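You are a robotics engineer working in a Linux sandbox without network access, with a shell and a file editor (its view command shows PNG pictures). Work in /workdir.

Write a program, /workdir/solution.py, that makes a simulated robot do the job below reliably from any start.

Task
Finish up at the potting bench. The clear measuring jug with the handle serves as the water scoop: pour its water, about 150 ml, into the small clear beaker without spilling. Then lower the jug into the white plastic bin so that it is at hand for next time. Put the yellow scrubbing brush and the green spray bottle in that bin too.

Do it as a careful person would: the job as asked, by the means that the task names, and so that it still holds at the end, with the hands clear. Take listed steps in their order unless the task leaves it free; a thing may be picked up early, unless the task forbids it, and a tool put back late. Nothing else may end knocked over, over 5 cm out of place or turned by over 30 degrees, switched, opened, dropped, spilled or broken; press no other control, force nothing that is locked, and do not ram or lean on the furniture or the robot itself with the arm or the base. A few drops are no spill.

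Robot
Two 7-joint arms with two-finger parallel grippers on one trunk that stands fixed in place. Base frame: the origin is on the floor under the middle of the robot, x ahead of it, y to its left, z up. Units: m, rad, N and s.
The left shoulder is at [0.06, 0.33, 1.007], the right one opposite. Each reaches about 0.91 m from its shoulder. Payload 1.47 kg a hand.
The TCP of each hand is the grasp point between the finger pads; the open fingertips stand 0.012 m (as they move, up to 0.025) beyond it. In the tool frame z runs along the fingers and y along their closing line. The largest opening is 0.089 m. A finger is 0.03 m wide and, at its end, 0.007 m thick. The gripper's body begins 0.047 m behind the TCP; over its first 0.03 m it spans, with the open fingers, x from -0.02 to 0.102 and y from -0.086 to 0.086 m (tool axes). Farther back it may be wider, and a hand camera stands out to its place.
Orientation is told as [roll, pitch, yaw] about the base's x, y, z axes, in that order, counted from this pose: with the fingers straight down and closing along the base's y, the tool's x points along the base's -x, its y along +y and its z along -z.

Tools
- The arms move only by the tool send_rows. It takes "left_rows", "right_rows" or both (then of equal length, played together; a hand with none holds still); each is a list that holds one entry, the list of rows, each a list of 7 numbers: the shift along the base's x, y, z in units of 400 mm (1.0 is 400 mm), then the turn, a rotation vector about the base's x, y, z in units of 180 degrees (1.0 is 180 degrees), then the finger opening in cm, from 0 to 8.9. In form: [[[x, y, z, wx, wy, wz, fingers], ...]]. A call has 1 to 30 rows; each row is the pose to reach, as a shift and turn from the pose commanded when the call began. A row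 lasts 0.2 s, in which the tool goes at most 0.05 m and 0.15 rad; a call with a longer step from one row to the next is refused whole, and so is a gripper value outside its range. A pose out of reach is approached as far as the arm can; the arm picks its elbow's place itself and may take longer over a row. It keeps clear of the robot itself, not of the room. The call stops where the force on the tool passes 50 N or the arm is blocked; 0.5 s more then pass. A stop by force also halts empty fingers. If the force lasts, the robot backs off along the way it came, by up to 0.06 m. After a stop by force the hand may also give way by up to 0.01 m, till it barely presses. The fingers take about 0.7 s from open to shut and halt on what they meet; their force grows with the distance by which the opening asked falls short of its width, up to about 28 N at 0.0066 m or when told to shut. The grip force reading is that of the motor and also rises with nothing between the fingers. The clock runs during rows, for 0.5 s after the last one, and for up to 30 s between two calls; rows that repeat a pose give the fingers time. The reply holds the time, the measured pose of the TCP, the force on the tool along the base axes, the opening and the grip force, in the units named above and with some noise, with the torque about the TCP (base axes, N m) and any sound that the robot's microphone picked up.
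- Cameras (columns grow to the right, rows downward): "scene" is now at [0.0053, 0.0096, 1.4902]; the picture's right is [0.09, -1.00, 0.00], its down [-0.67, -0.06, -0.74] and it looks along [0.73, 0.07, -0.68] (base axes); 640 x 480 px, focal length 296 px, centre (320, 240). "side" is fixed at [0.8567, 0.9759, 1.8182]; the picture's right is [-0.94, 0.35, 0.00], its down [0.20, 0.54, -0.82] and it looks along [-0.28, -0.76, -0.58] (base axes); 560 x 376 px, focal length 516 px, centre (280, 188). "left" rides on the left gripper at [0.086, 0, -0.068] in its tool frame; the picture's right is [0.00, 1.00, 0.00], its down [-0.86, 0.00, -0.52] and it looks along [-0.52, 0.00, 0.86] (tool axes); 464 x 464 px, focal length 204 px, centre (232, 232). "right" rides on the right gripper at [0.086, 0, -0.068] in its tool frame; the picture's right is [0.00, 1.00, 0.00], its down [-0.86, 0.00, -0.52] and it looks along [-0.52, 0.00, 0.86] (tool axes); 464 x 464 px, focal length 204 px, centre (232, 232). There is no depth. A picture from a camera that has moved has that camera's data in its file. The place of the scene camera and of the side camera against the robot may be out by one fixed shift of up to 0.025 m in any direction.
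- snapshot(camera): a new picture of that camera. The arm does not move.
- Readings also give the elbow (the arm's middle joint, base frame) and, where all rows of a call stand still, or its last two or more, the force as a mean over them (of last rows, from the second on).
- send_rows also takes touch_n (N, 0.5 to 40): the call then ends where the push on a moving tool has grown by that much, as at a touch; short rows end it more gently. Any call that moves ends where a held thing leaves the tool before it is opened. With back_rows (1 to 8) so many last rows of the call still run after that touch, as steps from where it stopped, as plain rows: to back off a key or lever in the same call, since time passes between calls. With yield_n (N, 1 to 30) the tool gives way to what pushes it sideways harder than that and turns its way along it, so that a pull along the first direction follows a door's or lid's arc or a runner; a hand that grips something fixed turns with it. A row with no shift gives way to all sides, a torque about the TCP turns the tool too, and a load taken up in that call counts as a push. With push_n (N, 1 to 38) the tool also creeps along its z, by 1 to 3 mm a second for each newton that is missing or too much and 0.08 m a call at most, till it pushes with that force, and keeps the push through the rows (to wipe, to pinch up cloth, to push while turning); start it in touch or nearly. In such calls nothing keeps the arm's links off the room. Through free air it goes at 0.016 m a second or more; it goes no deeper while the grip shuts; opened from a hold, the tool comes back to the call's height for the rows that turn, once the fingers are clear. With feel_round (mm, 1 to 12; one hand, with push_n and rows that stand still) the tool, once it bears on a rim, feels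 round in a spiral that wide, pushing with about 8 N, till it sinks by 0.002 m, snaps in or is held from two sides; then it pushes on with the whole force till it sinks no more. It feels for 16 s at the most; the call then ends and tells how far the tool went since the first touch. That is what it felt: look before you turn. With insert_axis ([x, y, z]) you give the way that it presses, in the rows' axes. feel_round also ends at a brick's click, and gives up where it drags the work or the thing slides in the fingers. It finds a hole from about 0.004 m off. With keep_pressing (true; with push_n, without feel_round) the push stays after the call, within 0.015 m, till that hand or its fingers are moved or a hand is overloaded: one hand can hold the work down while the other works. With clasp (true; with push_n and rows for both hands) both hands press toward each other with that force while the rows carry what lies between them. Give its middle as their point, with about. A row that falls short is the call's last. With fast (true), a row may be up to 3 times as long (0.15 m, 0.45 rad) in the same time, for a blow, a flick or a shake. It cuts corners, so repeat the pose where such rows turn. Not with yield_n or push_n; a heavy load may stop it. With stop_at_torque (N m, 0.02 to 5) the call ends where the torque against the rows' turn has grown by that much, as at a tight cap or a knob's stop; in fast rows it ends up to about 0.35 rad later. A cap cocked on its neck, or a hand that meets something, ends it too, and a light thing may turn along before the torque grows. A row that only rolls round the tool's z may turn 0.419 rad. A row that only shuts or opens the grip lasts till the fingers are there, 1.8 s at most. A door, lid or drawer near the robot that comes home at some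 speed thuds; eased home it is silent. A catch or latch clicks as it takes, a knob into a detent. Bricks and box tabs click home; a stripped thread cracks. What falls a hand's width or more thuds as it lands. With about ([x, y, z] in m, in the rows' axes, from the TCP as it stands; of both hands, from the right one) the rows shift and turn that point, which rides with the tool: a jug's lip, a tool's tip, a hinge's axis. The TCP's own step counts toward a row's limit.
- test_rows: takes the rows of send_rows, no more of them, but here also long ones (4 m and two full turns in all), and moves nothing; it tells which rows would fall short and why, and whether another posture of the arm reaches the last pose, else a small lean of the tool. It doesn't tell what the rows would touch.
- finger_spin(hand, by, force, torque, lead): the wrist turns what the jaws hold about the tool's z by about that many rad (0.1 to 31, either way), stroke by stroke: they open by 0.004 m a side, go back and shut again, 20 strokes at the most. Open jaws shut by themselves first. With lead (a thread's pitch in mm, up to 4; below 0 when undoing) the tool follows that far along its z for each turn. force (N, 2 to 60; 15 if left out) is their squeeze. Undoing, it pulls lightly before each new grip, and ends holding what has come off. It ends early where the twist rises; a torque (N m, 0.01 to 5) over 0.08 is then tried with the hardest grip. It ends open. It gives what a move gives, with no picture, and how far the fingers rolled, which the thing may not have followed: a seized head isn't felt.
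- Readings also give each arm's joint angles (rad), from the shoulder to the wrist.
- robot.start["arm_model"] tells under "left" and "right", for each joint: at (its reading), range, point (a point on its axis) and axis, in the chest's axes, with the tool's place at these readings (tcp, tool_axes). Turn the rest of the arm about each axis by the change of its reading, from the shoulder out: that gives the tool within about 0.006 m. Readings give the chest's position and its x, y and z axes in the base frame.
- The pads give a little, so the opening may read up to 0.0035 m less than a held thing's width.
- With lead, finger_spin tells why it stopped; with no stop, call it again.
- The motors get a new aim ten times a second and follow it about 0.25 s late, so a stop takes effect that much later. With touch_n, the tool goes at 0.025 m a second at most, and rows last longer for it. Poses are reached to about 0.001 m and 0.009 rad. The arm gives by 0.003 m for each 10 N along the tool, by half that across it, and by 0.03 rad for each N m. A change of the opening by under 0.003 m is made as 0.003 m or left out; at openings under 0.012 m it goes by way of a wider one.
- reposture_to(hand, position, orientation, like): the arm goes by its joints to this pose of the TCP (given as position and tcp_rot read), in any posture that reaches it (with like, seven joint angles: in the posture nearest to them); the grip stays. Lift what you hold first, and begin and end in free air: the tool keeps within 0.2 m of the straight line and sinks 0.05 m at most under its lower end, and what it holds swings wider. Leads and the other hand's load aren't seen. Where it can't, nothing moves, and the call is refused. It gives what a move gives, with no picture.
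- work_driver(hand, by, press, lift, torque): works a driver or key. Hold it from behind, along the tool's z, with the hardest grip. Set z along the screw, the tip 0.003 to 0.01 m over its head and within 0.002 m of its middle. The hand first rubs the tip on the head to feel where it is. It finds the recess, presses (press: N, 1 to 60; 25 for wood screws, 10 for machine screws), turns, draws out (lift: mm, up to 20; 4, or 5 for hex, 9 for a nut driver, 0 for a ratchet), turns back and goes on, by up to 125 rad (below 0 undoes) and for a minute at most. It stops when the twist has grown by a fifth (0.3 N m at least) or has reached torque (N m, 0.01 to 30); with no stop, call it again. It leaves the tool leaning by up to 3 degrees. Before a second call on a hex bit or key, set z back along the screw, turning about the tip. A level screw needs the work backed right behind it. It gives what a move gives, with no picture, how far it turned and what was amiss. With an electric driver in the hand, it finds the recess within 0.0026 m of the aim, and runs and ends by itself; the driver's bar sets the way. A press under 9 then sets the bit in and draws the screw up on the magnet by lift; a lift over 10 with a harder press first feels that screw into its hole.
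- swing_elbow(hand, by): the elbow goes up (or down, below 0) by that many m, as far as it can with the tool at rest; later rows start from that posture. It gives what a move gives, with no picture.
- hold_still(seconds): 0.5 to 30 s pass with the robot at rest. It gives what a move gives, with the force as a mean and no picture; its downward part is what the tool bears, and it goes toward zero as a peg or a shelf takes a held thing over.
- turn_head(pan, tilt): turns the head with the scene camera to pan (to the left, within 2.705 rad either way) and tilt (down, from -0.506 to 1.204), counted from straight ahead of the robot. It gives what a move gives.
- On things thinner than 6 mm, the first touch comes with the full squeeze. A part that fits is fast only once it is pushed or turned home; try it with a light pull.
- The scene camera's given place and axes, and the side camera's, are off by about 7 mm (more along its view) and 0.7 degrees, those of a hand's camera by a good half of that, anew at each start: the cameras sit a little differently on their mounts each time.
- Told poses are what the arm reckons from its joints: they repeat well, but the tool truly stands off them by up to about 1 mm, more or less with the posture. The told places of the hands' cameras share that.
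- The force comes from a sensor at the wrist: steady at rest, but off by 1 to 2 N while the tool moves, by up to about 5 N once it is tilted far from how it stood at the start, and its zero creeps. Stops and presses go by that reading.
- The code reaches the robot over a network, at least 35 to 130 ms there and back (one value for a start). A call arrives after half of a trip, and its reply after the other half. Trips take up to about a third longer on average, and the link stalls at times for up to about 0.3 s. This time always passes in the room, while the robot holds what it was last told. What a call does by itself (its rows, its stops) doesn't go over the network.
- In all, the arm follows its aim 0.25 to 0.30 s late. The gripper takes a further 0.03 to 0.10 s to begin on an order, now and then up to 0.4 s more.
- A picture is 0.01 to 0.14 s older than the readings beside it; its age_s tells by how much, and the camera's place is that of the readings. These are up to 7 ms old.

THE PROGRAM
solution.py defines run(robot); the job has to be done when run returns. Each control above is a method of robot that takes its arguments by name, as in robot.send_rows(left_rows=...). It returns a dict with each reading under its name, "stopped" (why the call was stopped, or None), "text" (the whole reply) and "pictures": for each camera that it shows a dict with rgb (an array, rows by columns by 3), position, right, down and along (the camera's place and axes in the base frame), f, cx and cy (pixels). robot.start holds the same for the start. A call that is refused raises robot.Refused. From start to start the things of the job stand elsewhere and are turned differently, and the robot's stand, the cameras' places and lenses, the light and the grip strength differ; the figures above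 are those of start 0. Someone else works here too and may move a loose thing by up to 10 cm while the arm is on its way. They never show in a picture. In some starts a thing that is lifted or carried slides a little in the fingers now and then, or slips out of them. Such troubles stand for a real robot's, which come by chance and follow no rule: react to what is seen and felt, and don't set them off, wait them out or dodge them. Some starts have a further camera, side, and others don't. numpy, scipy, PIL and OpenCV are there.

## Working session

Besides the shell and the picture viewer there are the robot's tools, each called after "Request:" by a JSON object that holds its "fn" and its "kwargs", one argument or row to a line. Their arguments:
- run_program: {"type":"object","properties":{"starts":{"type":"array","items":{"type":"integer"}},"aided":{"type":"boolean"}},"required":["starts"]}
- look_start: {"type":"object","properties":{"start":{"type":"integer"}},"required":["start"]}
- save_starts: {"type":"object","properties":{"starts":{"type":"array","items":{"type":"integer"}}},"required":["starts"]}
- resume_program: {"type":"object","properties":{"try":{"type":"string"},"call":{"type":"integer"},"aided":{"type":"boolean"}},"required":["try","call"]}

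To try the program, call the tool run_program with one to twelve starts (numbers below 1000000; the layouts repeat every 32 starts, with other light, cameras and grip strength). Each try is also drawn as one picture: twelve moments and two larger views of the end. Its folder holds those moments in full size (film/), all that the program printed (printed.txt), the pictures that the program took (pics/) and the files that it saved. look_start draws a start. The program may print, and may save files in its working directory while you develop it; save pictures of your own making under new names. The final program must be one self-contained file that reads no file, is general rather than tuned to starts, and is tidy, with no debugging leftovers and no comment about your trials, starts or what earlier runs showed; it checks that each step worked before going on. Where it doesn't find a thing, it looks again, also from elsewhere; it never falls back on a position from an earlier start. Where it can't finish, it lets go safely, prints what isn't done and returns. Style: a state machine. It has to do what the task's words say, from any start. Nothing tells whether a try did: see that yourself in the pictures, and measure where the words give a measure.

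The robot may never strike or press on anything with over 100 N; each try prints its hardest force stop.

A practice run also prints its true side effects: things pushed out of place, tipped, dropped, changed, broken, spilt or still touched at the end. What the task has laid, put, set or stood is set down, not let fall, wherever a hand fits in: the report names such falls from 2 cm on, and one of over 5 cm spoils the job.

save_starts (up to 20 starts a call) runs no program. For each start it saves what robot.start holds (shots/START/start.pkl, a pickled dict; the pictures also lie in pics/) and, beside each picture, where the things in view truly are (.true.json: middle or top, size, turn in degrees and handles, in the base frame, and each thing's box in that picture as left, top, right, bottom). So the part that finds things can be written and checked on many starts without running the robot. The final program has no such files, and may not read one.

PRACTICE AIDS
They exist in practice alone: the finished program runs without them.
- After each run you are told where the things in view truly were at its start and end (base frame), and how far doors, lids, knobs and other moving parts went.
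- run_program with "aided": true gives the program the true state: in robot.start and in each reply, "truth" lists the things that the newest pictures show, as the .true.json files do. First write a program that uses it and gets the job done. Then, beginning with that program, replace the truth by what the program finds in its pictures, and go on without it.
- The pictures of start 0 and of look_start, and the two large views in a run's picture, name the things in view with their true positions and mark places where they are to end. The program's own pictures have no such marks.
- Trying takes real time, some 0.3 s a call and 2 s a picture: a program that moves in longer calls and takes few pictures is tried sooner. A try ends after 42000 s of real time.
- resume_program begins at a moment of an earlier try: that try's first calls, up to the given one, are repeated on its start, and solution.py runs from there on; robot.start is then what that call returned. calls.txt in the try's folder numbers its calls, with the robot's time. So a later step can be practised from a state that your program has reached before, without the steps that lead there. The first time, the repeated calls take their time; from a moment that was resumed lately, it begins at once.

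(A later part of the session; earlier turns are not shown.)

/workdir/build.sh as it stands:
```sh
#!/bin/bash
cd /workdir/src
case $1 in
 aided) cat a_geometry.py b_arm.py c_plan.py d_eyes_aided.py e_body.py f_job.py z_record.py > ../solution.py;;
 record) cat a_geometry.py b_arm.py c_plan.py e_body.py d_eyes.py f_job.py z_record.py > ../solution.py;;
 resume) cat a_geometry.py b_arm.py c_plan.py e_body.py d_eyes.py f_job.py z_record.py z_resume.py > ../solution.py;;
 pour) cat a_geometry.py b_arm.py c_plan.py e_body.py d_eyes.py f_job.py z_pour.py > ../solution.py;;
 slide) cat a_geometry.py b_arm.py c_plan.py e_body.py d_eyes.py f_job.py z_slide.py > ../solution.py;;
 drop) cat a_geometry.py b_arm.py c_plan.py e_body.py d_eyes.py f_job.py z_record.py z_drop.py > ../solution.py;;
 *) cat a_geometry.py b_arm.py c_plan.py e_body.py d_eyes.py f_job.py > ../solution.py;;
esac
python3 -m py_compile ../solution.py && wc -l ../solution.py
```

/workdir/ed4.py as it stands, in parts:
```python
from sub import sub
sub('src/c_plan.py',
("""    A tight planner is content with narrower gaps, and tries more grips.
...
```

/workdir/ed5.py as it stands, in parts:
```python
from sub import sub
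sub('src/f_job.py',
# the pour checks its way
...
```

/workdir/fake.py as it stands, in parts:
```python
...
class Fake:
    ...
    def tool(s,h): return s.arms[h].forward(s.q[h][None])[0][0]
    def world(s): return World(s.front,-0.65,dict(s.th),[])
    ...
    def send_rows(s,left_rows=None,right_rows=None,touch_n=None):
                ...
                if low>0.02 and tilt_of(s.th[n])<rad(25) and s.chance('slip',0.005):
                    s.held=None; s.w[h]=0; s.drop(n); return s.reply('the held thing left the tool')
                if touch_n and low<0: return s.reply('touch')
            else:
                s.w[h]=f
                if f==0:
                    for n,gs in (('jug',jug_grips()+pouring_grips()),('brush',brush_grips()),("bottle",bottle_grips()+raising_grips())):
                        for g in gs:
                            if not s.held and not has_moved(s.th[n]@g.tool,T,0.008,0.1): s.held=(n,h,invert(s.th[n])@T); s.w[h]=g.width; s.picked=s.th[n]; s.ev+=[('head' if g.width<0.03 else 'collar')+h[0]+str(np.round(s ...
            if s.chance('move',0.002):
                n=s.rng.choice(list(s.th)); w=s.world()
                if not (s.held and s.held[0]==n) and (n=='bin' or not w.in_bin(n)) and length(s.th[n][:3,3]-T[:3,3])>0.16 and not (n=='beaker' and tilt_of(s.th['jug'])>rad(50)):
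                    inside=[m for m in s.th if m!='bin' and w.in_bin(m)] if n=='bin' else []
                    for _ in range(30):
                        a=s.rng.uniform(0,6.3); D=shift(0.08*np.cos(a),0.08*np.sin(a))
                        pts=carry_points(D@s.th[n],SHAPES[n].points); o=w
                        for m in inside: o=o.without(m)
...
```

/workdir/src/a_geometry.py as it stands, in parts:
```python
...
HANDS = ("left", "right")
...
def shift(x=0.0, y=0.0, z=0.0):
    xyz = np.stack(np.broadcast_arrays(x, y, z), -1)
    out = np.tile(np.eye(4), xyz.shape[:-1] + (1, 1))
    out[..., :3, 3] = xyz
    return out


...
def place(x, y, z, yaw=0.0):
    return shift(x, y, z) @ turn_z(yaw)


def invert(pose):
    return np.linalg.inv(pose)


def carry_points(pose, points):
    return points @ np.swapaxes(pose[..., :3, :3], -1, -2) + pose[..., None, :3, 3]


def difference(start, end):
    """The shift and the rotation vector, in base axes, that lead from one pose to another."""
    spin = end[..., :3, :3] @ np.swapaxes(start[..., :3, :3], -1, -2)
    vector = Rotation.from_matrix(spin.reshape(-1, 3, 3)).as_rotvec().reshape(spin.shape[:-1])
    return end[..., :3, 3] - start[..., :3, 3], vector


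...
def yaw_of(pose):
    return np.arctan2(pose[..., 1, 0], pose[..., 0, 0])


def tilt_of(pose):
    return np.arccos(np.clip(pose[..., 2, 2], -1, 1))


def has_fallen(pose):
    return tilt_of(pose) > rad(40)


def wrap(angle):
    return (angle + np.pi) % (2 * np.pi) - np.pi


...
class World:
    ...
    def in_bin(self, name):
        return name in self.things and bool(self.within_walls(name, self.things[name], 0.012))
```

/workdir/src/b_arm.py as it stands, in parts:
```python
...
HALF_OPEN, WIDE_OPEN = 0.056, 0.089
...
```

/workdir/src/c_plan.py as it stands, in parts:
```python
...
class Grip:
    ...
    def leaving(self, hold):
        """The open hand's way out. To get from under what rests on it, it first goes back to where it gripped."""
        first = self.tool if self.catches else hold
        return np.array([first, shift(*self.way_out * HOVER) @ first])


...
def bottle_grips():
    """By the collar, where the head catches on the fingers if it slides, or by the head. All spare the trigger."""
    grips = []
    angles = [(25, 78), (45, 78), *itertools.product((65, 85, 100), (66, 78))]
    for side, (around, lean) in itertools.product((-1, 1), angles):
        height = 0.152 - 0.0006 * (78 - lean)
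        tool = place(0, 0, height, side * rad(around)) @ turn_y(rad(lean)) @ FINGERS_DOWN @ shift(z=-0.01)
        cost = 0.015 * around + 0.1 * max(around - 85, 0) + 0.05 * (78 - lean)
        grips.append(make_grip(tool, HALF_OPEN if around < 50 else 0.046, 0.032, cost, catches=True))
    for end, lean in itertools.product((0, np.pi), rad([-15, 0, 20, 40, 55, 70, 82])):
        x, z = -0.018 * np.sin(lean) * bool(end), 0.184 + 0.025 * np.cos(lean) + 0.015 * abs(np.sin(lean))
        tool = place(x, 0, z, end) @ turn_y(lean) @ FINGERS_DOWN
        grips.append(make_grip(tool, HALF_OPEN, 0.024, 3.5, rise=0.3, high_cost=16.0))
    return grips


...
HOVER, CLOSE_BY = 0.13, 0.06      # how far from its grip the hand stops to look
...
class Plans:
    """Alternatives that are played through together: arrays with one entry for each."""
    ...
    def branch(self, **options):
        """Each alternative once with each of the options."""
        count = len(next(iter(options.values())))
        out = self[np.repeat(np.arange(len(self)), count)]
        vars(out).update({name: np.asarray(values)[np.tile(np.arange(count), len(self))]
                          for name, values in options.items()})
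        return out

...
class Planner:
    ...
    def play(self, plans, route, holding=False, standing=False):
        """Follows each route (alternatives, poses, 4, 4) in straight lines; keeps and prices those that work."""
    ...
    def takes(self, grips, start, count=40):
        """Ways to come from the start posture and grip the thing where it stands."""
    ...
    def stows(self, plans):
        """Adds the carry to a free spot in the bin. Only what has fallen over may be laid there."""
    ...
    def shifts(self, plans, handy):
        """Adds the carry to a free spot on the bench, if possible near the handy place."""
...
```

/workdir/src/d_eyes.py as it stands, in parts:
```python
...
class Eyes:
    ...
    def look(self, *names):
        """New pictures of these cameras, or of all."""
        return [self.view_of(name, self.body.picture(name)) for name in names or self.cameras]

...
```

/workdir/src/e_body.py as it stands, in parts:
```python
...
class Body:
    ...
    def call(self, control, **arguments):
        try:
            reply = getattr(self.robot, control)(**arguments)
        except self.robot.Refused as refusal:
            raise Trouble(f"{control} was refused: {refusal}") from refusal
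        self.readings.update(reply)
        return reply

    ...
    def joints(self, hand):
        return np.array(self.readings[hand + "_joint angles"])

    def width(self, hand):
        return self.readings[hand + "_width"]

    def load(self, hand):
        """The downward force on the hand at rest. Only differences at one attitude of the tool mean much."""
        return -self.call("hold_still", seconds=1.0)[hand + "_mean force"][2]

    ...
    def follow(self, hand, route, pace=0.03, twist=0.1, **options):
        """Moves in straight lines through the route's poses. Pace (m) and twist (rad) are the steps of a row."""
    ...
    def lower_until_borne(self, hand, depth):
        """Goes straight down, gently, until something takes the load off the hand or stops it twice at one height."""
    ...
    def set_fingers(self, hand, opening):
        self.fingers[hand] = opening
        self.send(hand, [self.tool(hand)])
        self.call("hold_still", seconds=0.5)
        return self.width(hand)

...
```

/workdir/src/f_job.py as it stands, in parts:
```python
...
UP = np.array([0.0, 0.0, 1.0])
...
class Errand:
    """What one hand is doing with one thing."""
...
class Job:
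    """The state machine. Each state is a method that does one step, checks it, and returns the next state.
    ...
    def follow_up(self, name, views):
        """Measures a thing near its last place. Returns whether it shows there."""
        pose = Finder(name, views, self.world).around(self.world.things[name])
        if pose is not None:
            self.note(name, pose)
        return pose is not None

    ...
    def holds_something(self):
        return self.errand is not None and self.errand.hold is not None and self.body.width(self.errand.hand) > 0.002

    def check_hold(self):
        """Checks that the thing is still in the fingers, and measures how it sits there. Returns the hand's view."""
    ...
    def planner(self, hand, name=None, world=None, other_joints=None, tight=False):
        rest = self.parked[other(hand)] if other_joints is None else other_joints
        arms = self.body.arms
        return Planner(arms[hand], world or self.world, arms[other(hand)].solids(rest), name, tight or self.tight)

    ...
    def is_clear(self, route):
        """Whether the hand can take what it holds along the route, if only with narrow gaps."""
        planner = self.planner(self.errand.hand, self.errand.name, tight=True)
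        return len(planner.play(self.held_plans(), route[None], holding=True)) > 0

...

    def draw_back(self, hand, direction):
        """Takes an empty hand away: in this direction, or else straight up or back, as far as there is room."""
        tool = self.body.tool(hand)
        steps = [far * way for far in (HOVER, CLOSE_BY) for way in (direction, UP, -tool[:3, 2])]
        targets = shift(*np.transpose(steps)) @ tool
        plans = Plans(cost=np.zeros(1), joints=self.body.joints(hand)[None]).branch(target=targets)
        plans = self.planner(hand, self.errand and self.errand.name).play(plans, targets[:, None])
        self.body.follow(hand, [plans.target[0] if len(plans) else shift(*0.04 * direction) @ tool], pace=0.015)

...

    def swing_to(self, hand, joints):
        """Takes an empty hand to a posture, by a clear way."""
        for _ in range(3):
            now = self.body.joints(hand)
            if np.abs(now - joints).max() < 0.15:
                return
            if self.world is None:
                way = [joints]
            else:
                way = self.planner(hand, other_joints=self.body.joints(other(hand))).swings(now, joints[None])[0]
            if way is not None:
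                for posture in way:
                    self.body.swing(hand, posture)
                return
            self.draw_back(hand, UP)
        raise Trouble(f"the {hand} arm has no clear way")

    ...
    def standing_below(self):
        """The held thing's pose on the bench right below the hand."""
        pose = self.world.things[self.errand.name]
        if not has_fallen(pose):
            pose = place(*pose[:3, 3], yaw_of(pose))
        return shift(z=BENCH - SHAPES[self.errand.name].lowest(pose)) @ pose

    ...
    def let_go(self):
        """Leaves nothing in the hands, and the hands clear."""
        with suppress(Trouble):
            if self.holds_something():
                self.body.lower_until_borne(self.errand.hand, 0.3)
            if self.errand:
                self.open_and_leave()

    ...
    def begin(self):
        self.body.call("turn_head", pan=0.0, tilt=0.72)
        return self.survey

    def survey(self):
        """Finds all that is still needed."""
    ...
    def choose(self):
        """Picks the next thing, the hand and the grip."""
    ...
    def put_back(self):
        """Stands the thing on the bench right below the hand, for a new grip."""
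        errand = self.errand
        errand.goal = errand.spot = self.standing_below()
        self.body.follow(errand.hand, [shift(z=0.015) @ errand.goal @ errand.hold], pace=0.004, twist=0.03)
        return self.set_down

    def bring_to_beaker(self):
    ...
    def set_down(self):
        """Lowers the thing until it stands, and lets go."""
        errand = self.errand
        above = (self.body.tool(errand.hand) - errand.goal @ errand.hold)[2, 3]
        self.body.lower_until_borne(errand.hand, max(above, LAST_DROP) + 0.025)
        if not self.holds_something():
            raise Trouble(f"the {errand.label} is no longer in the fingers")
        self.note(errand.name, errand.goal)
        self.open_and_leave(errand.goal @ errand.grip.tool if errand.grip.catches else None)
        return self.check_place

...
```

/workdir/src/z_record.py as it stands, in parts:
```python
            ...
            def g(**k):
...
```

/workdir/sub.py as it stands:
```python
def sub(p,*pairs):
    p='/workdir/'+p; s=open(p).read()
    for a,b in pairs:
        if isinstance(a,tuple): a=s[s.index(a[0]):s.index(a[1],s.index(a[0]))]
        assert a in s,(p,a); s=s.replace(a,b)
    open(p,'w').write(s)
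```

```bash
cd /workdir && cp solution.py old/solution_v11_plain.py && export OMP_NUM_THREADS=1 && cat > cov.py <<'EOF'
"""Which bottle grips does the fake run use, with a given set of angles? usage: cov.py "angles" seeds"""
import sys,re
src=open('/workdir/fake.py').read()
src=src.replace("s.ev+=[('head' if g.width<0.03 else 'collar')+h[0]","s.ev+=[('head' if g.width<0.03 else 'collar%d'%abs(round(np.degrees(np.arctan2(-g.tool[1,2],-g.tool[0,2])))))+h[0]")
exec(src)
EOF
(timeout 550 python3 cov.py 0 $(seq 0 15) > v/cov_a.txt 2>&1 &) ; timeout 550 python3 cov.py 0 $(seq 16 31) > v/cov_b.txt 2>&1; sleep 5; cat v/cov_a.txt v/cov_b.txt | cut -c1-220
```

```text
0 OK [1, 1, 1] [] ['collar65l[0.66 0.32]'] 1.3/7(1s) 2.3/5(1s) 1.9/2(0s) calls 88 rows 453 pics 42 15s
1 OK [1, 1, 1] [] ['collar25l[0.77 0.19]'] 1.1/8(2s) 3.6/6(1s) 1.8/2(0s) calls 87 rows 461 pics 43 16s
2 OK [1, 1, 1] [] ['collar25l[0.73 0.17]'] 2.4/8(2s) 1.1/5(0s) 3.5/4(0s) calls 87 rows 447 pics 43 14s
3 OK [1, 1, 1] [] ['collar25l[0.7  0.17]'] 1.1/6(2s) 1.8/4(1s) 1.7/2(0s) calls 88 rows 460 pics 43 20s
4 OK [1, 1, 1] [] ['collar85l[0.8  0.37]'] 2.3/12(1s) 3.8/7(1s) 2.2/2(0s) calls 85 rows 458 pics 43 8s
5 OK [1, 1, 1] [] ['collar25l[ 0.84 -0.03]'] 1.2/10(7s) 2.9/9(2s) 1.2/1(0s) calls 85 rows 459 pics 42 29s
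6 OK [1, 1, 1] [] ['collar100l[0.71 0.15]'] 1.9/11(3s) 2.6/9(2s) 3.0/3(0s) calls 89 rows 457 pics 43 25s
7 OK [1, 1, 1] [] ['collar25l[0.91 0.28]'] 1.4/10(10s) 3.0/9(1s) 3.0/3(0s) calls 85 rows 445 pics 43 24s
8 OK [1, 1, 1] [] ['collar85l[0.83 0.25]'] 4.6/12(2s) 2.6/7(1s) 3.0/3(0s) calls 87 rows 480 pics 43 13s
9 OK [1, 1, 1] [] ['collar25l[0.63 0.22]'] 1.2/5(3s) 1.2/3(1s) 1.4/1(0s) calls 86 rows 424 pics 43 20s
10 OK [2, 1, 1] [] ['collar25l[0.76 0.19]'] 1.3/5(3s) 1.8/4(1s) 1.1/1(0s) calls 109 rows 505 pics 54 31s
11 OK [1, 1, 1] [] ['collar65l[0.79 0.16]'] 1.9/11(1s) 2.5/7(1s) 2.3/2(0s) calls 86 rows 437 pics 43 10s
12 OK [1, 1, 1] [] ['collar45r[0.66 0.23]'] 1.8/7(3s) 2.1/5(2s) 1.6/2(0s) calls 88 rows 484 pics 42 26s
13 OK [1, 1, 1] [] ['collar100l[0.61 0.17]'] 1.3/11(2s) 4.4/9(1s) 1.6/2(0s) calls 90 rows 469 pics 42 24s
14 OK [1, 1, 1] [] ['collar65l[0.68 0.39]'] 2.1/8(2s) 1.2/5(0s) 2.9/3(0s) calls 87 rows 465 pics 43 19s
15 OK [1, 1, 2] [] ['headl[0.86 0.36]', 'collar65l[0.55 0.28]'] 1.5/9(3s) 1.8/7(1s) 1.9/2(0s) calls 111 rows 555 pics 54 24s
16 OK [1, 1, 1] [] ['collar100l[0.71 0.29]'] 1.4/11(7s) 3.4/8(1s) 1.4/1(0s) calls 86 rows 455 pics 43 22s
17 OK [1, 1, 1] [] ['collar65l[0.6  0.26]'] 1.2/10(2s) 1.8/4(1s) 1.3/1(0s) calls 86 rows 444 pics 43 21s
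18 OK [1, 1, 1] [] ['collar65l[0.88 0.3 ]'] 1.2/11(2s) 5.4/9(1s) 2.8/3(0s) calls 85 rows 447 pics 43 15s
19 OK [1, 1, 1] [] ['collar85l[0.7  0.38]'] 1.1/7(3s) 1.6/5(1s) 1.8/2(0s) calls 88 rows 479 pics 43 24s
20 OK [1, 1, 1] [] ['collar85l[0.81 0.33]'] 1.1/5(3s) 1.1/4(1s) 1.0/1(0s) calls 85 rows 430 pics 43 22s
21 OK [1, 1, 1] [] ['collar45l[0.85 0.34]'] 1.6/11(2s) 6.9/9(2s) 2.0/2(0s) calls 86 rows 476 pics 43 16s
22 OK [1, 1, 1] [] ['collar65r[0.67 0.14]'] 1.6/7(2s) 1.1/5(0s) 1.8/2(0s) calls 87 rows 456 pics 43 17s
23 OK [1, 1, 1] [] ['collar45l[0.76 0.24]'] 3.5/10(2s) 2.8/6(1s) 2.5/3(0s) calls 86 rows 445 pics 43 16s
24 OK [1, 1, 1] [] ['collar65l[0.69 0.22]'] 1.5/8(2s) 4.3/7(1s) 1.2/1(0s) calls 85 rows 458 pics 42 21s
25 OK [1, 1, 1] [] ['collar85l[0.8  0.35]'] 1.1/8(2s) 1.9/6(2s) 1.7/2(0s) calls 87 rows 468 pics 43 20s
26 OK [1, 1, 1] [] ['collar65r[0.66 0.1 ]'] 3.1/10(3s) 1.5/6(0s) 1.8/2(0s) calls 88 rows 478 pics 43 16s
27 OK [1, 1, 1] [] ['collar45r[0.58 0.26]'] 1.7/9(3s) 1.1/5(1s) 1.7/2(0s) calls 87 rows 447 pics 43 18s
28 OK [1, 1, 1] [] ['collar65l[0.72 0.29]'] 1.7/8(3s) 1.1/6(0s) 3.7/4(0s) calls 88 rows 465 pics 43 17s
29 OK [1, 1, 1] [] ['collar45l[0.75 0.36]'] 1.1/9(2s) 5.5/7(1s) 1.2/1(0s) calls 85 rows 443 pics 43 18s
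30 OK [1, 1, 2] [] ['headl[0.9  0.31]', 'collar65l[0.63 0.2 ]'] 1.7/12(30s) 2.5/10(7s) 1.1/1(0s) calls 109 rows 512 pics 54 71s
31 OK [1, 1, 1] [] ['collar100l[0.86 0.15]'] 1.6/10(8s) 2.7/7(1s) 1.6/2(0s) calls 89 rows 496 pics 43 24s
```

```bash
cd /workdir && wc -l solution.py && diff solution.py old/solution_v11_plain.py && diff -r src old/src_v11 | head; cat sub.py
```

```text
2055 solution.py
Only in src: z_probe.py
Only in src: z_slide.py
def sub(p,*pairs):
    p='/workdir/'+p; s=open(p).read()
    for a,b in pairs:
        if isinstance(a,tuple): a=s[s.index(a[0]):s.index(a[1],s.index(a[0]))]
        assert a in s,(p,a); s=s.replace(a,b)
    open(p,'w').write(s)
```

```bash
cd /workdir && cat > ed6.py <<'EOF'
from sub import sub
sub('src/c_plan.py',
('''        """The open hand's way out. To get from under what rests on it, it first goes back to where it gripped."""
        first = self.tool if self.catches else hold
''','''        """The open hand's way out. To get from under what may rest on it, it first ducks below where it gripped."""
        first = shift(z=-0.008) @ self.tool if self.catches else hold
'''),
("angles = [(25, 78), (45, 78), *itertools.product((65, 85, 100), (66, 78))]",
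 "angles = [(45, 78), *itertools.product((65, 85, 100), (66, 78))]"))
sub('src/f_job.py',
(('    def draw_back(self, hand, direction):','    def swing_to('),
'''    def draw_back(self, hand, direction, may_rise=True):
        """Takes an empty hand away: in this direction, or else straight up or back, as far as there is room."""
        tool = self.body.tool(hand)
        steps = [far * way for far in (HOVER, CLOSE_BY) for way in (direction, *[UP] * may_rise, -tool[:3, 2])]
        targets = shift(*np.transpose(steps)) @ tool
        plans = Plans(cost=np.zeros(1), joints=self.body.joints(hand)[None]).branch(target=targets)
        plans = self.planner(hand, self.errand and self.errand.name).play(plans, targets[:, None])
        self.body.follow(hand, [plans.target[0] if len(plans) else shift(*0.04 * direction) @ tool], pace=0.015)

    def duck_out(self):
        """Gets the fingers from under the bottle's head, which hooks onto one that opens close below it.

        They are loosened, lowered, opened and drawn back a little. If the bottle comes along, they try lower and wider.
        """
        errand, body, hand = self.errand, self.body, self.errand.hand
        below, back = errand.goal @ errand.grip.leaving(errand.hold)[0], errand.goal[:3, :3] @ errand.grip.way_out
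        body.set_fingers(hand, body.width(hand) + 0.006)
        errand.hold = None
        for lower, opening in ((0.0, errand.grip.opening), (0.006, WIDE_OPEN), (0.012, WIDE_OPEN)):
            with suppress(Trouble):
                body.follow(hand, [shift(z=-lower) @ below], pace=0.003, twist=0.03, touch_n=9)
            body.set_fingers(hand, opening)
            empty = body.load(hand)
            with suppress(Trouble):
                body.follow(hand, [shift(*0.04 * back) @ body.tool(hand)], pace=0.005, touch_n=4)
            shows = self.follow_up(errand.name, self.eyes.look(hand))
            behind = (body.tool(hand) - self.world.things[errand.name] @ errand.grip.tool)[:3, 3] @ back
            if body.load(hand) < empty + 2 and (behind > 0.018 or not shows):
                return
            print(f"The {errand.label} has hooked onto a finger.")

    def open_and_leave(self):
        errand, body = self.errand, self.body
        if errand.grip.catches and self.holds_something():
            self.duck_out()
        elif body.set_fingers(errand.hand, errand.grip.opening) > errand.grip.opening + 0.004:
            body.set_fingers(errand.hand, WIDE_OPEN)
        errand.hold = None
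        thing = body.tool(errand.hand) @ invert(errand.grip.tool)
        self.draw_back(errand.hand, thing[:3, :3] @ errand.grip.way_out, may_rise=not errand.grip.catches)

'''),
('''        pose = self.world.things[self.errand.name]
        if not has_fallen(pose):
            pose = place(''','''        pose = self.body.tool(self.errand.hand) @ invert(self.errand.hold)
        if not has_fallen(pose):
            pose = place('''),
('''                self.body.lower_until_borne(self.errand.hand, 0.3)
''','''                self.body.lower_until_borne(self.errand.hand, 0.3)
                self.errand.goal = self.standing_below()
'''),
('''        """Stands the thing on the bench right below the hand, for a new grip."""
        errand = self.errand
        errand.goal = errand.spot = self.standing_below()
        self.body.follow(errand.hand, [shift(z=0.015) @ errand.goal @ errand.hold], pace=0.004, twist=0.03)
        return self.set_down
''','''        """Stands the thing on the bench for a new grip: right below the hand, if there is room for that."""
        errand = self.errand
        errand.goal = errand.spot = self.standing_below()
        route = shift(z=np.array([0.015, 0.0])) @ errand.goal @ errand.hold
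        if not self.is_clear(route):
            return self.bring
        self.body.follow(errand.hand, route[:1], pace=0.004, twist=0.03)
        return self.set_down
'''),
("self.open_and_leave(errand.goal @ errand.grip.tool if errand.grip.catches else None)","self.open_and_leave()"))
EOF
python3 ed6.py && ./build.sh && export OMP_NUM_THREADS=1 && (timeout 550 python3 cov.py 0 $(seq 0 15) > v/cov_c.txt 2>&1 &) ; cd /workdir; export OMP_NUM_THREADS=1; timeout 550 python3 cov.py 0 $(seq 16 31) > v/cov_d.txt 2>&1; sleep 5; cat v/cov_c.txt v/cov_d.txt | cut -c1-220
```

```text
2081 ../solution.py
0 OK [1, 1, 1] [] ['collar65l[0.66 0.32]'] 1.3/8(1s) 2.3/6(1s) 2.1/2(0s) calls 94 rows 464 pics 43 15s
1 OK [1, 1, 1] [] ['collar45l[0.77 0.19]'] 1.1/8(2s) 3.6/7(1s) 2.2/2(0s) calls 93 rows 472 pics 44 16s
2 OK [1, 1, 1] [] ['collar65l[0.73 0.17]'] 2.4/9(3s) 1.8/6(2s) 2.7/3(0s) calls 93 rows 459 pics 44 18s
3 OK [1, 1, 1] [] ['collar85l[0.7  0.17]'] 1.1/6(2s) 1.8/4(1s) 1.3/1(0s) calls 92 rows 450 pics 44 19s
4 OK [1, 1, 1] [] ['collar85l[0.8  0.37]'] 2.3/12(1s) 3.8/7(1s) 2.3/2(0s) calls 91 rows 469 pics 44 8s
5 OK [1, 1, 1] [] ['collar45r[ 0.84 -0.03]'] 1.2/10(7s) 2.9/9(3s) 1.2/1(0s) calls 93 rows 476 pics 43 31s
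6 OK [1, 1, 1] [] ['collar100l[0.71 0.15]'] 1.9/11(3s) 2.6/9(2s) 3.6/4(0s) calls 95 rows 468 pics 44 25s
7 OK [1, 1, 2] [] ['collar45l[0.91 0.28]', 'collar45l[0.62 0.2 ]'] 1.6/11(24s) 1.2/9(6s) 1.0/1(0s) calls 122 rows 552 pics 56 56s
8 OK [1, 1, 1] [] ['collar85l[0.83 0.25]'] 4.6/12(2s) 2.6/7(1s) 3.1/3(0s) calls 94 rows 491 pics 44 13s
9 OK [1, 1, 1] [] ['collar45l[0.63 0.22]'] 1.2/5(2s) 1.2/4(1s) 1.4/1(0s) calls 92 rows 436 pics 44 18s
10 OK [2, 1, 1] [] ['collar45l[0.76 0.19]'] 1.3/6(3s) 1.8/4(1s) 3.2/3(0s) calls 117 rows 516 pics 55 30s
11 OK [1, 1, 1] [] ['collar65l[0.79 0.16]'] 1.9/11(1s) 2.5/7(1s) 2.3/2(0s) calls 92 rows 449 pics 44 10s
12 OK [1, 1, 1] [] ['collar45r[0.66 0.23]'] 1.8/7(3s) 2.1/5(2s) 1.6/2(0s) calls 94 rows 495 pics 43 25s
13 OK [1, 1, 1] [] ['collar100l[0.61 0.17]'] 1.3/11(2s) 4.4/9(1s) 1.6/2(0s) calls 95 rows 480 pics 43 23s
14 OK [1, 1, 1] [] ['collar65l[0.68 0.39]'] 2.1/8(2s) 1.2/5(0s) 3.0/3(0s) calls 93 rows 477 pics 44 18s
15 OK [1, 1, 2] [] ['headl[0.86 0.36]', 'collar65l[0.55 0.28]'] 1.5/9(3s) 1.8/7(1s) 2.1/2(0s) calls 117 rows 567 pics 55 24s
16 OK [1, 1, 1] [] ['collar100l[0.71 0.29]'] 1.4/11(8s) 3.4/8(1s) 1.5/1(0s) calls 92 rows 467 pics 44 23s
17 OK [1, 1, 1] [] ['collar65l[0.6  0.26]'] 1.2/10(2s) 1.8/4(1s) 1.3/1(0s) calls 92 rows 455 pics 44 21s
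18 OK [1, 1, 1] [] ['collar65l[0.88 0.3 ]'] 1.2/11(3s) 5.4/9(1s) 2.8/3(0s) calls 91 rows 459 pics 44 16s
19 OK [1, 1, 1] [] ['collar85l[0.7  0.38]'] 1.1/7(3s) 1.6/5(1s) 1.8/2(0s) calls 94 rows 490 pics 44 25s
20 OK [1, 1, 1] [] ['collar85l[0.81 0.33]'] 1.1/5(3s) 1.1/4(1s) 1.0/1(0s) calls 91 rows 442 pics 44 23s
21 OK [1, 1, 1] [] ['collar45l[0.85 0.34]'] 1.6/12(2s) 6.9/10(1s) 2.1/2(0s) calls 92 rows 490 pics 44 15s
22 OK [1, 1, 1] [] ['collar65r[0.67 0.14]'] 1.6/8(2s) 1.1/6(0s) 1.8/2(0s) calls 93 rows 467 pics 44 17s
23 OK [1, 1, 1] [] ['collar45l[0.76 0.24]'] 3.5/10(2s) 2.8/6(1s) 2.6/3(0s) calls 92 rows 456 pics 44 16s
24 OK [1, 1, 1] [] ['collar65l[0.69 0.22]'] 1.5/8(2s) 4.3/7(1s) 1.2/1(0s) calls 91 rows 469 pics 43 22s
25 OK [1, 1, 1] [] ['collar85l[0.8  0.35]'] 1.1/8(2s) 1.9/6(2s) 1.7/2(0s) calls 93 rows 471 pics 44 19s
26 OK [1, 1, 1] [] ['collar65r[0.66 0.1 ]'] 3.1/10(2s) 1.3/6(1s) 1.8/2(0s) calls 94 rows 483 pics 44 17s
27 OK [1, 1, 1] [] ['collar45r[0.58 0.26]'] 1.7/9(3s) 1.1/6(2s) 2.4/2(0s) calls 91 rows 441 pics 44 18s
28 OK [1, 1, 1] [] ['collar65l[0.72 0.29]'] 1.7/8(3s) 1.1/6(1s) 4.1/4(0s) calls 93 rows 476 pics 44 17s
29 OK [1, 1, 1] [] ['collar45l[0.75 0.36]'] 1.1/9(2s) 5.5/7(1s) 1.2/1(0s) calls 91 rows 455 pics 44 17s
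30 OK [1, 1, 2] [] ['headl[0.9  0.31]', 'collar65l[0.63 0.2 ]'] 1.7/12(29s) 2.5/10(7s) 1.1/1(0s) calls 115 rows 524 pics 55 69s
31 OK [1, 1, 1] [] ['collar100l[0.86 0.15]'] 1.6/10(8s) 2.7/7(1s) 1.6/2(0s) calls 95 rows 508 pics 44 24s
```

```bash
cd /workdir && cat > src/z_slide.py <<'EOF'


def run(robot):
    import json
    exp = json.load(open("/workdir/exp.json"))
    np.set_printoptions(precision=3, suppress=True, linewidth=200)
    job = Job(robot); body = job.body
    job.begin(); job.survey(); job.left_to_stow = lambda: ["bottle"]; job.times_emptied, job.water_out = 1, 1.5
    dice = np.random.default_rng(int(abs(body.joints("left")).sum() * 1e4) + exp.get("seed", 0))
    def angle(g): return abs(round(np.degrees(np.arctan2(-g.tool[1, 2], -g.tool[0, 2]))))
    def truth(label):
        hand = job.errand.hand if job.errand else "left"
        r = body.call("snapshot", camera=hand); t = next((x for x in r.get("truth") or [] if x["name"] == "plant mister"), None)
        print(f"   {label} t={body.readings['time_s']:.0f} w={1000*body.width(hand):.0f}", t and (t["centre"], "yaw", t["yaw"], "tilt", t.get("tilt"), "foot", t.get("foot_top_z")), "F", body.readings[hand + "_contact_force"])
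    follow = body.follow
    def loud(*a, **k):
        try: return follow(*a, **k)
        except Trouble as trouble:
            print("   follow:", k, str(trouble)[:120]); raise
    body.follow = loud
    duck = job.duck_out
    def duck_out():
        truth("borne"); duck(); truth("ducked")
    job.duck_out = duck_out
    wants = exp["angles"]; done = 0
    for trial in range(exp["trials"] * 2):
        if done >= exp["trials"]: break
        want, nxt = wants[done % len(wants)], wants[(done + 1) % len(wants)]
        troubled = False
        try:
            job.errand = None; job.errands_begun["bottle"] = 1; job.tight = False; job.given_up = {}; job.stowed = set(); job.blocked_spots = []
            if "bottle" not in job.world.things: break
            if has_fallen(job.world.things["bottle"]):
                state = job.choose()
                if job.errand is None: break
                inject = False
            else:
                best = None
                stow = not job.world.in_bin("bottle") and dice.random() < 0.5
                for inject, exact in ((True, True), (True, False), (False, False)):
                    for hand in HANDS:
                        grips = [g for g in job.grips["bottle"] if not inject or (g.catches and (angle(g) == want or not exact))]
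                        p = job.planner(hand, "bottle"); takes = p.takes(grips, job.lookout[hand], 8)
                        ways = p.stows(takes) if stow and inject else p.shifts(takes, (0.62, 0.22 * p.arm.outward))
                        if len(ways):
                            off = np.abs(np.abs(np.degrees(wrap(yaw_of(ways.goal) - np.pi))) - (nxt if inject else want))
                            k = np.argmin(ways.cost + 0.1 * off); c = ways.cost[k] + 0.1 * off[k]
                            if best is None or c < best[0]: best = (c, Errand("bottle", hand, grips[ways.choice[k]], ways.hover[k], None if stow and inject else ways.goal[k]))
                    if best: break
                if not best: print("no way"); break
                job.errand = best[1]; state = job.approach
            e = job.errand; print(f"trial {done} around {angle(e.grip)} {e.hand} inject {inject} to {'bin' if e.spot is None else 'bench'}")
            injected = not inject; names = []
            for _ in range(30):
                name = state.__name__
                if name in ("survey", "choose"): break
                names.append(name)
                try:
                    if name == "bring" and not injected:
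                        injected = True; done += 1
                        body.follow(e.hand, [shift(z=0.02) @ body.tool(e.hand)], pace=0.01)
                        T = body.tool(e.hand); step = np.r_[dice.normal(0, 0.008, 2), 0] - 0.008 * T[:3, 2] * (1, 1, 0)
                        n = int(dice.integers(1, 4)); wide = dice.choice([3.55, 3.7])
                        rows = [[*(step * k / 0.4), 0, 0, 0, wide if 1 < k <= 1 + n else 0] for k in range(1, 7)]
                        body.call("send_rows", **{e.hand + "_rows": [rows]}); body.set_fingers(e.hand, 0.0)
                        truth("slid"); job.check_hold()
                        m, s = difference(e.grip.tool, e.hold); P = job.world.things["bottle"]
                        print("   est", np.round(1000 * m), np.round(np.degrees(s)), carry_points(P, np.array([[-0.0075, 0, 0.1125]]))[0], round(np.degrees(yaw_of(P))), round(np.degrees(tilt_of(P))))
                        if e.has_slid and e.spot is not None and not job.world.in_bin("bottle") and dice.random() < 0.6: state = job.put_back; continue
                    if name == "check_place":
                        truth("left"); print("   goal", carry_points(e.goal, np.array([[-0.0075, 0, 0.1125]]))[0], round(np.degrees(yaw_of(e.goal))), "in bin" * job.world.in_bin("bottle"))
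                    state = state()
                except Trouble as trouble:
                    print(f"   Trouble in {name}: {str(trouble)[:90]}"); state = job.recover; troubled = True
            print("   ", *names)
            if troubled or "bottle" not in job.world.things or has_fallen(job.world.things["bottle"]):
                job.stowed = set(); job.survey()
        except Trouble as trouble:
            print("broken", trouble); job.let_go(); job.survey()
    job.let_go()
EOF
echo '{"angles":[45,45,65,45,85],"trials":8}' > exp.json && ./build.sh slide
```

```text
2161 ../solution.py
```

Request:
{"fn": "run_program", "kwargs": {
  "starts": [1,10,9,3],
  "aided": true
}}

```text
start 1: the program ran to its end; ended at 337 s after 218 calls; force stops 0; side effects: none; picture: runs/037_start1/film.png
truly, at the start (base frame, m): measuring jug middle [0.522, 0.221, 0.972], turned -42.0 degrees; lab beaker middle [0.47, -0.03, 0.947], turned -121.0 degrees; linen basket middle [0.751, -0.135, 0.95], turned -94.0 degrees; bench brush middle [0.607, -0.434, 0.942], turned -10.0 degrees; plant mister middle [0.775, 0.194, 1.012], turned -126.0 degrees
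truly, at the end (base frame, m): measuring jug middle [0.521, 0.222, 0.972], turned -42.0 degrees; lab beaker middle [0.47, -0.03, 0.947], turned -121.0 degrees; linen basket middle [0.748, -0.128, 0.95], turned -94.0 degrees; bench brush middle [0.658, -0.473, 0.942], turned 17.0 degrees; plant mister middle [0.776, -0.097, 0.926], turned 164.0 degrees
truly, parts that move: plant mister trigger turns from 0 (shut) to 20 (open) degrees: -0 at the start, -0 to -0 on the way, -0 at the end
.] [0.609 0.317 1.047] -111 16
   borne t=80 w=35 ([0.649, -0.058, 1.019], 'yaw', -151.0, 'tilt', 5, 'foot', [0.902, 1.136]) F [-0.3, -0.3, -0.2]
   ducked t=95 w=46 ([0.654, -0.055, 1.016], 'yaw', -148.0, 'tilt', 0, 'foot', [0.904, 1.129]) F [-1.1, -0.3, -0.5]
   left t=97 w=46 ([0.654, -0.055, 1.016], 'yaw', -148.0, 'tilt', 0, 'foot', [0.904, 1.129]) F [-1.0, -0.4, -0.7]
   goal [ 0.654 -0.059  1.017] -154 in bin
    approach take draw_in bring bring set_down check_place
trial 1 around 45 right inject True to bench
   slid t=126 w=36 ([0.726, -0.061, 1.043], 'yaw', -155.0, 'tilt', 18, 'foot', [0.92, 1.165]) F [0.2, -0.1, -5.3]
   est [ 7.  1. 16.] [ 6. 20.  5.] [ 0.727 -0.049  1.042] -151 21
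   borne t=146 w=36 ([0.48, -0.245, 1.015], 'yaw', -123.0, 'tilt', 6, 'foot', [0.898, 1.131]) F [0.1, 0.1, 0.3]
The spray bottle has hooked onto a finger.
   ducked t=172 w=89 ([0.497, -0.253, 1.012], 'yaw', -136.0, 'tilt', 0, 'foot', [0.9, 1.125]) F [0.3, 0.1, 0.1]
   left t=175 w=89 ([0.497, -0.253, 1.012], 'yaw', -136.0, 'tilt', 0, 'foot', [0.9, 1.125]) F [0.3, 0.2, 0.0]
   goal [ 0.474 -0.234  1.012] -120 
    approach take bring set_down check_place
trial 2 around 65 right inject True to bench
   slid t=200 w=34 ([0.525, -0.411, 1.041], 'yaw', -137.0, 'tilt', 15, 'foot', [0.918, 1.164]) F [0.2, 0.1, -0.1]
   est [ 4.  2. 17.] [-8. 14.  0.] [ 0.526 -0.407  1.038] -140 16
   borne t=215 w=34 ([0.476, -0.202, 1.013], 'yaw', -148.0, 'tilt', 2, 'foot', [0.9, 1.127]) F [0.3, 0.2, -0.2]
   ducked t=230 w=46 ([0.474, -0.2, 1.012], 'yaw', -148.0, 'tilt', 0, 'foot', [0.9, 1.125]) F [0.2, 0.2, -0.2]
   left t=232 w=46 ([0.474, -0.2, 1.012], 'yaw', -148.0, 'tilt', 0, 'foot', [0.9, 1.125]) F [0.3, 0.1, 0.0]
   goal [ 0.476 -0.196  1.012] -150 
    approach take bring set_down check_place
trial 3 around 45 right inject True to bin
   slid t=265 w=35 ([0.647, -0.429, 1.06], 'yaw', -159.0, 'tilt', 15, 'foot', [0.939, 1.182]) F [0.1, 0.1, -0.2]
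   est [-2. -2.  8.] [-3. 18.  1.] [ 0.648 -0.429  1.068] -150 17
   borne t=288 w=34 ([0.758, -0.235, 1.019], 'yaw', -167.0, 'tilt', 6, 'foot', [0.902, 1.135]) F [0.6, 0.2, -0.3]
The spray bottle has hooked onto a finger.
   ducked t=314 w=89 ([0.776, -0.097, 0.926], 'yaw', 164.0, 'tilt', 95, 'foot', [0.89, 0.963]) F [0.3, 0.1, 0.0]
   left t=317 w=89 ([0.776, -0.097, 0.926], 'yaw', 164.0, 'tilt', 95, 'foot', [0.89, 0.963]) F [0.2, 0.3, -0.3]
   goal [ 0.753 -0.226  1.017] -153 in bin
    approach take draw_in bring set_down check_place

start 10: the program ran to its end; ended at 619 s after 406 calls; force stops 0; side effects: linen basket was pushed out of place; picture: runs/037_start10/film.png
truly, at the start (base frame, m): measuring jug middle [0.577, 0.065, 0.972], turned 12.0 degrees; lab beaker middle [0.446, -0.092, 0.947], turned -57.0 degrees; linen basket middle [0.709, -0.237, 0.95], turned -169.0 degrees; bench brush middle [0.434, -0.398, 0.942], turned 127.0 degrees; plant mister middle [0.763, 0.19, 1.012], turned 139.0 degrees; plant mister trigger middle [0.787, 0.17, 1.08], turned to -0.0 degrees (shut 0.0, open 20.0)
truly, at the end (base frame, m): measuring jug middle [0.577, 0.065, 0.972], turned 12.0 degrees; lab beaker middle [0.445, -0.092, 0.948], turned -57.0 degrees; linen basket middle [0.639, -0.244, 0.95], turned -177.0 degrees; bench brush middle [0.437, -0.441, 0.942], turned 145.0 degrees; plant mister middle [0.741, 0.209, 1.012], turned -147.0 degrees
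truly, parts that move: plant mister trigger turns from 0 (shut) to 20 (open) degrees: -0 at the start, -0 to -0 on the way, -0 at the end
st [ 4.  1. 26.] [10. 11. -6.] [ 0.389 -0.229  1.031] -85 15
   borne t=374 w=35 ([0.426, -0.234, 1.013], 'yaw', -122.0, 'tilt', 1, 'foot', [0.9, 1.126]) F [1.8, 0.8, 0.2]
   ducked t=389 w=46 ([0.426, -0.231, 1.012], 'yaw', -125.0, 'tilt', 0, 'foot', [0.9, 1.125]) F [0.3, 0.7, 0.3]
   left t=391 w=46 ([0.426, -0.231, 1.012], 'yaw', -125.0, 'tilt', 0, 'foot', [0.9, 1.125]) F [0.7, 0.4, 0.4]
   goal [ 0.43  -0.234  1.012] -120 
    approach take bring put_back bring set_down check_place
trial 5 around 45 right inject True to bench
   slid t=421 w=35 ([0.385, -0.314, 1.041], 'yaw', -130.0, 'tilt', 19, 'foot', [0.917, 1.164]) F [0.4, 1.9, 1.7]
   est [ 5. -1. 18.] [-3. 21.  2.] [ 0.386 -0.31   1.038] -128 21
   borne t=438 w=35 ([0.429, -0.239, 1.014], 'yaw', -121.0, 'tilt', 2, 'foot', [0.899, 1.129]) F [0.8, 0.8, 1.2]
   ducked t=452 w=56 ([0.43, -0.234, 1.012], 'yaw', -121.0, 'tilt', 0, 'foot', [0.9, 1.125]) F [0.0, 0.2, 1.0]
   left t=454 w=56 ([0.43, -0.234, 1.012], 'yaw', -121.0, 'tilt', 0, 'foot', [0.9, 1.125]) F [-0.1, 0.3, 1.0]
   goal [ 0.43  -0.234  1.012] -120 
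    approach take bring put_back bring set_down check_place
trial 6 around 45 right inject True to bin
   slid t=483 w=36 ([0.508, -0.37, 1.058], 'yaw', -133.0, 'tilt', 22, 'foot', [0.934, 1.183]) F [0.0, 0.0, 1.2]
   est [ 4. -0. 19.] [-3. 24.  4.] [ 0.508 -0.365  1.055] -126 24
   borne t=504 w=36 ([0.59, -0.36, 1.017], 'yaw', -148.0, 'tilt', 2, 'foot', [0.903, 1.131]) F [0.5, 0.6, 0.4]
   ducked t=520 w=56 ([0.592, -0.364, 1.016], 'yaw', -158.0, 'tilt', 0, 'foot', [0.904, 1.129]) F [-0.2, 0.3, 0.7]
   left t=523 w=56 ([0.592, -0.364, 1.016], 'yaw', -158.0, 'tilt', 0, 'foot', [0.904, 1.129]) F [-0.3, 0.0, 0.8]
   goal [ 0.592 -0.355  1.017] -142 in bin
    approach take draw_in bring set_down check_place
trial 7 around 65 left inject True to bench
   slid t=553 w=35 ([0.573, -0.341, 1.044], 'yaw', -157.0, 'tilt', 16, 'foot', [0.921, 1.167]) F [0.3, 0.6, 0.5]
   est [ 3. -2. 21.] [ 3. 12. -1.] [ 0.581 -0.344  1.038] -156 12
   Trouble in bring: the bin has been moved
   borne t=582 w=35 ([0.743, 0.206, 1.013], 'yaw', -151.0, 'tilt', 3, 'foot', [0.898, 1.128]) F [0.1, 0.8, 0.1]
   ducked t=596 w=46 ([0.741, 0.209, 1.012], 'yaw', -147.0, 'tilt', 0, 'foot', [0.9, 1.125]) F [0.2, 0.8, 0.4]
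   left t=599 w=46 ([0.741, 0.209, 1.012], 'yaw', -147.0, 'tilt', 0, 'foot', [0.9, 1.125]) F [0.3, 0.8, 0.6]
   goal [0.752 0.204 1.012] -150 
    approach take bring bring recover bring set_down check_place

start 9: the program crashed; ended at 226 s after 131 calls; force stops 0; side effects: linen basket was pushed out of place; plant mister is still touched; picture: runs/037_start9/film.png
truly, at the start (base frame, m): measuring jug middle [0.421, 0.25, 0.972], turned 87.0 degrees; lab beaker middle [0.38, -0.079, 0.947], turned 119.0 degrees; linen basket middle [0.664, -0.195, 0.95], turned -93.0 degrees; bench brush middle [0.563, -0.421, 0.942], turned 174.0 degrees; plant mister middle [0.636, 0.216, 1.012], turned 116.0 degrees; plant mister trigger middle [0.649, 0.189, 1.08], turned to -0.0 degrees (shut 0.0, open 20.0)
truly, at the end (base frame, m): measuring jug middle [0.424, 0.252, 0.972], turned 92.0 degrees; lab beaker middle [0.38, -0.079, 0.947], turned 119.0 degrees; linen basket middle [0.666, 0.004, 0.95], turned -126.0 degrees; bench brush middle [0.563, -0.421, 0.942], turned 174.0 degrees; plant mister middle [0.513, -0.132, 1.451], turned 119.0 degrees; plant mister trigger middle [0.509, -0.121, 1.525], turned to -0.0 degrees (shut 0.0, open 20.0)
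truly, parts that move: plant mister trigger turns from 0 (shut) to 20 (open) degrees: -0 at the start, -0 to -0 on the way, -0 at the end
n: nothing took the load off the left hand
   Trouble in set_down: nothing took the load off the left hand
    approach take bring put_back bring bring recover bring set_down recover bring set_down recover bring set_down recover bring set_down recover bring set_down recover bring set_down recover
broken the left arm did not get to its posture
Traceback (most recent call last):
  File "solution.py", line 2158, in run
    job.stowed = set(); job.survey()
                        ~~~~~~~~~~^^
  File "solution.py", line 1854, in survey
    for name in self.look_for(["bin", *self.left_to_stow()] + ["beaker"] * self.must_pour("jug")):
                ~~~~~~~~~~~~~^^^^^^^^^^^^^^^^^^^^^^^^^^^^^^^^^^^^^^^^^^^^^^^^^^^^^^^^^^^^^^^^^^^^
  File "solution.py", line 1612, in look_for
    self.go_to_lookout(lookout)
    ~~~~~~~~~~~~~~~~~~^^^^^^^^^
  File "solution.py", line 1809, in go_to_lookout
    self.swing_to(hand, self.parked[hand])
    ~~~~~~~~~~~~~^^^^^^^^^^^^^^^^^^^^^^^^^
  File "solution.py", line 1800, in swing_to
    self.body.swing(hand, posture)
    ~~~~~~~~~~~~~~~^^^^^^^^^^^^^^^
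  File "solution.py", line 944, in swing
    raise Trouble(f"the {hand} arm did not get to its posture")
<run_path>.Trouble: the left arm did not get to its posture

During handling of the above exception, another exception occurred:

Traceback (most recent call last):
  File "solution.py", line 2160, in run
    print("broken", trouble); job.let_go(); job.survey()
                                            ~~~~~~~~~~^^
  File "solution.py", line 1854, in survey
    for name in self.look_for(["bin", *self.left_to_stow()] + ["beaker"] * self.must_pour("jug")):
                ~~~~~~~~~~~~~^^^^^^^^^^^^^^^^^^^^^^^^^^^^^^^^^^^^^^^^^^^^^^^^^^^^^^^^^^^^^^^^^^^^
  File "solution.py", line 1612, in look_for
    self.go_to_lookout(lookout)
    ~~~~~~~~~~~~~~~~~~^^^^^^^^^
  File "solution.py", line 1809, in go_to_lookout
    self.swing_to(hand, self.parked[hand])
    ~~~~~~~~~~~~~^^^^^^^^^^^^^^^^^^^^^^^^^
  File "solution.py", line 1800, in swing_to
    self.body.swing(hand, posture)
    ~~~~~~~~~~~~~~~^^^^^^^^^^^^^^^
  File "solution.py", line 944, in swing
    raise Trouble(f"the {hand} arm did not get to its posture")
<run_path>.Trouble: the left arm did not get to its posture

start 3: the program ran to its end; ended at 748 s after 471 calls; force stops 0; side effects: linen basket was pushed out of place; picture: runs/037_start3/film.png
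truly, at the start (base frame, m): measuring jug middle [0.511, 0.153, 0.972], turned 65.0 degrees; lab beaker middle [0.376, -0.134, 0.947], turned -17.0 degrees; linen basket middle [0.629, -0.205, 0.95], turned 180.0 degrees; bench brush middle [0.38, -0.365, 0.942], turned 66.0 degrees; plant mister middle [0.709, 0.175, 1.012], turned -149.0 degrees
truly, at the end (base frame, m): measuring jug middle [0.511, 0.153, 0.972], turned 65.0 degrees; lab beaker middle [0.376, -0.134, 0.947], turned -17.0 degrees; linen basket middle [0.582, -0.098, 0.95], turned -172.0 degrees; bench brush middle [0.38, -0.365, 0.942], turned 66.0 degrees; plant mister middle [0.681, 0.251, 1.012], turned -154.0 degrees; plant mister trigger middle [0.709, 0.265, 1.08], turned to -0.0 degrees (shut 0.0, open 20.0)
truly, parts that move: plant mister trigger turns from 0 (shut) to 20 (open) degrees: -0 at the start, -0 to -0 on the way, -0 at the end
.6, 4.1, 0.5]
   left t=453 w=46 ([0.658, -0.541, 0.922], 'yaw', 39.0, 'tilt', 95, 'foot', [0.886, 0.959]) F [-3.0, 4.3, -0.2]
   goal [ 0.7   -0.396  1.012] -150 
    approach take bring recover bring recover bring set_down check_place
trial 5 around 90 right inject False to bin
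   left t=536 w=46 ([0.531, -0.395, 1.012], 'yaw', -162.0, 'tilt', 0, 'foot', [0.9, 1.125]) F [-4.3, -1.4, -1.9]
   goal [ 0.524 -0.368  1.016] -172 
    approach take stand_up set_down check_place
trial 5 around 45 right inject True to bench
   slid t=562 w=36 ([0.429, -0.477, 1.043], 'yaw', -174.0, 'tilt', 20, 'foot', [0.919, 1.167]) F [-3.8, -0.1, -7.6]
   est [ 0. -4. 11.] [-5. 24.  7.] [ 0.43  -0.48   1.049] -170 25
   borne t=574 w=36 ([0.389, -0.498, 1.015], 'yaw', -174.0, 'tilt', 5, 'foot', [0.898, 1.131]) F [-4.4, 0.0, -2.1]
   ducked t=589 w=56 ([0.395, -0.492, 1.012], 'yaw', -174.0, 'tilt', 0, 'foot', [0.9, 1.125]) F [-4.0, -0.2, -2.5]
   left t=592 w=56 ([0.395, -0.492, 1.012], 'yaw', -174.0, 'tilt', 0, 'foot', [0.9, 1.125]) F [-4.0, -0.5, -2.5]
   goal [ 0.388 -0.501  1.012] -170 
    approach take bring put_back set_down check_place
trial 6 around 45 right inject True to bin
   slid t=621 w=36 ([0.338, -0.516, 1.06], 'yaw', 177.0, 'tilt', 22, 'foot', [0.935, 1.185]) F [-4.1, 0.7, -7.6]
   est [ 6.  0. 19.] [-5. 24.  4.] [ 0.345 -0.51   1.056] 180 24
   borne t=643 w=35 ([0.541, -0.221, 1.018], 'yaw', -142.0, 'tilt', 2, 'foot', [0.904, 1.132]) F [-3.8, -0.7, -1.7]
   ducked t=659 w=56 ([0.548, -0.22, 1.016], 'yaw', -158.0, 'tilt', 0, 'foot', [0.904, 1.129]) F [-3.8, -1.6, -2.1]
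   left t=662 w=56 ([0.548, -0.22, 1.016], 'yaw', -158.0, 'tilt', 0, 'foot', [0.904, 1.129]) F [-3.7, -1.5, -1.7]
   goal [ 0.543 -0.211  1.017] -139 in bin
    approach take draw_in bring set_down check_place
trial 7 around 65 left inject True to bench
   slid t=691 w=36 ([0.557, -0.226, 1.038], 'yaw', -153.0, 'tilt', 20, 'foot', [0.914, 1.163]) F [0.5, -0.9, 0.9]
   est [ 5. -5. 23.] [11. 13. -2.] [ 0.564 -0.224  1.035] -153 17
   Trouble in bring: the bin has been moved
   borne t=718 w=35 ([0.691, 0.246, 1.014], 'yaw', -150.0, 'tilt', 4, 'foot', [0.897, 1.13]) F [-0.3, -1.3, 0.8]
   ducked t=734 w=46 ([0.681, 0.251, 1.012], 'yaw', -154.0, 'tilt', 0, 'foot', [0.9, 1.125]) F [0.4, -0.9, 1.1]
   left t=737 w=46 ([0.681, 0.251, 1.012], 'yaw', -154.0, 'tilt', 0, 'foot', [0.9, 1.125]) F [-0.5, -0.8, 1.0]
   goal [0.7   0.244 1.012] -150 
    approach take bring recover bring set_down check_place
```

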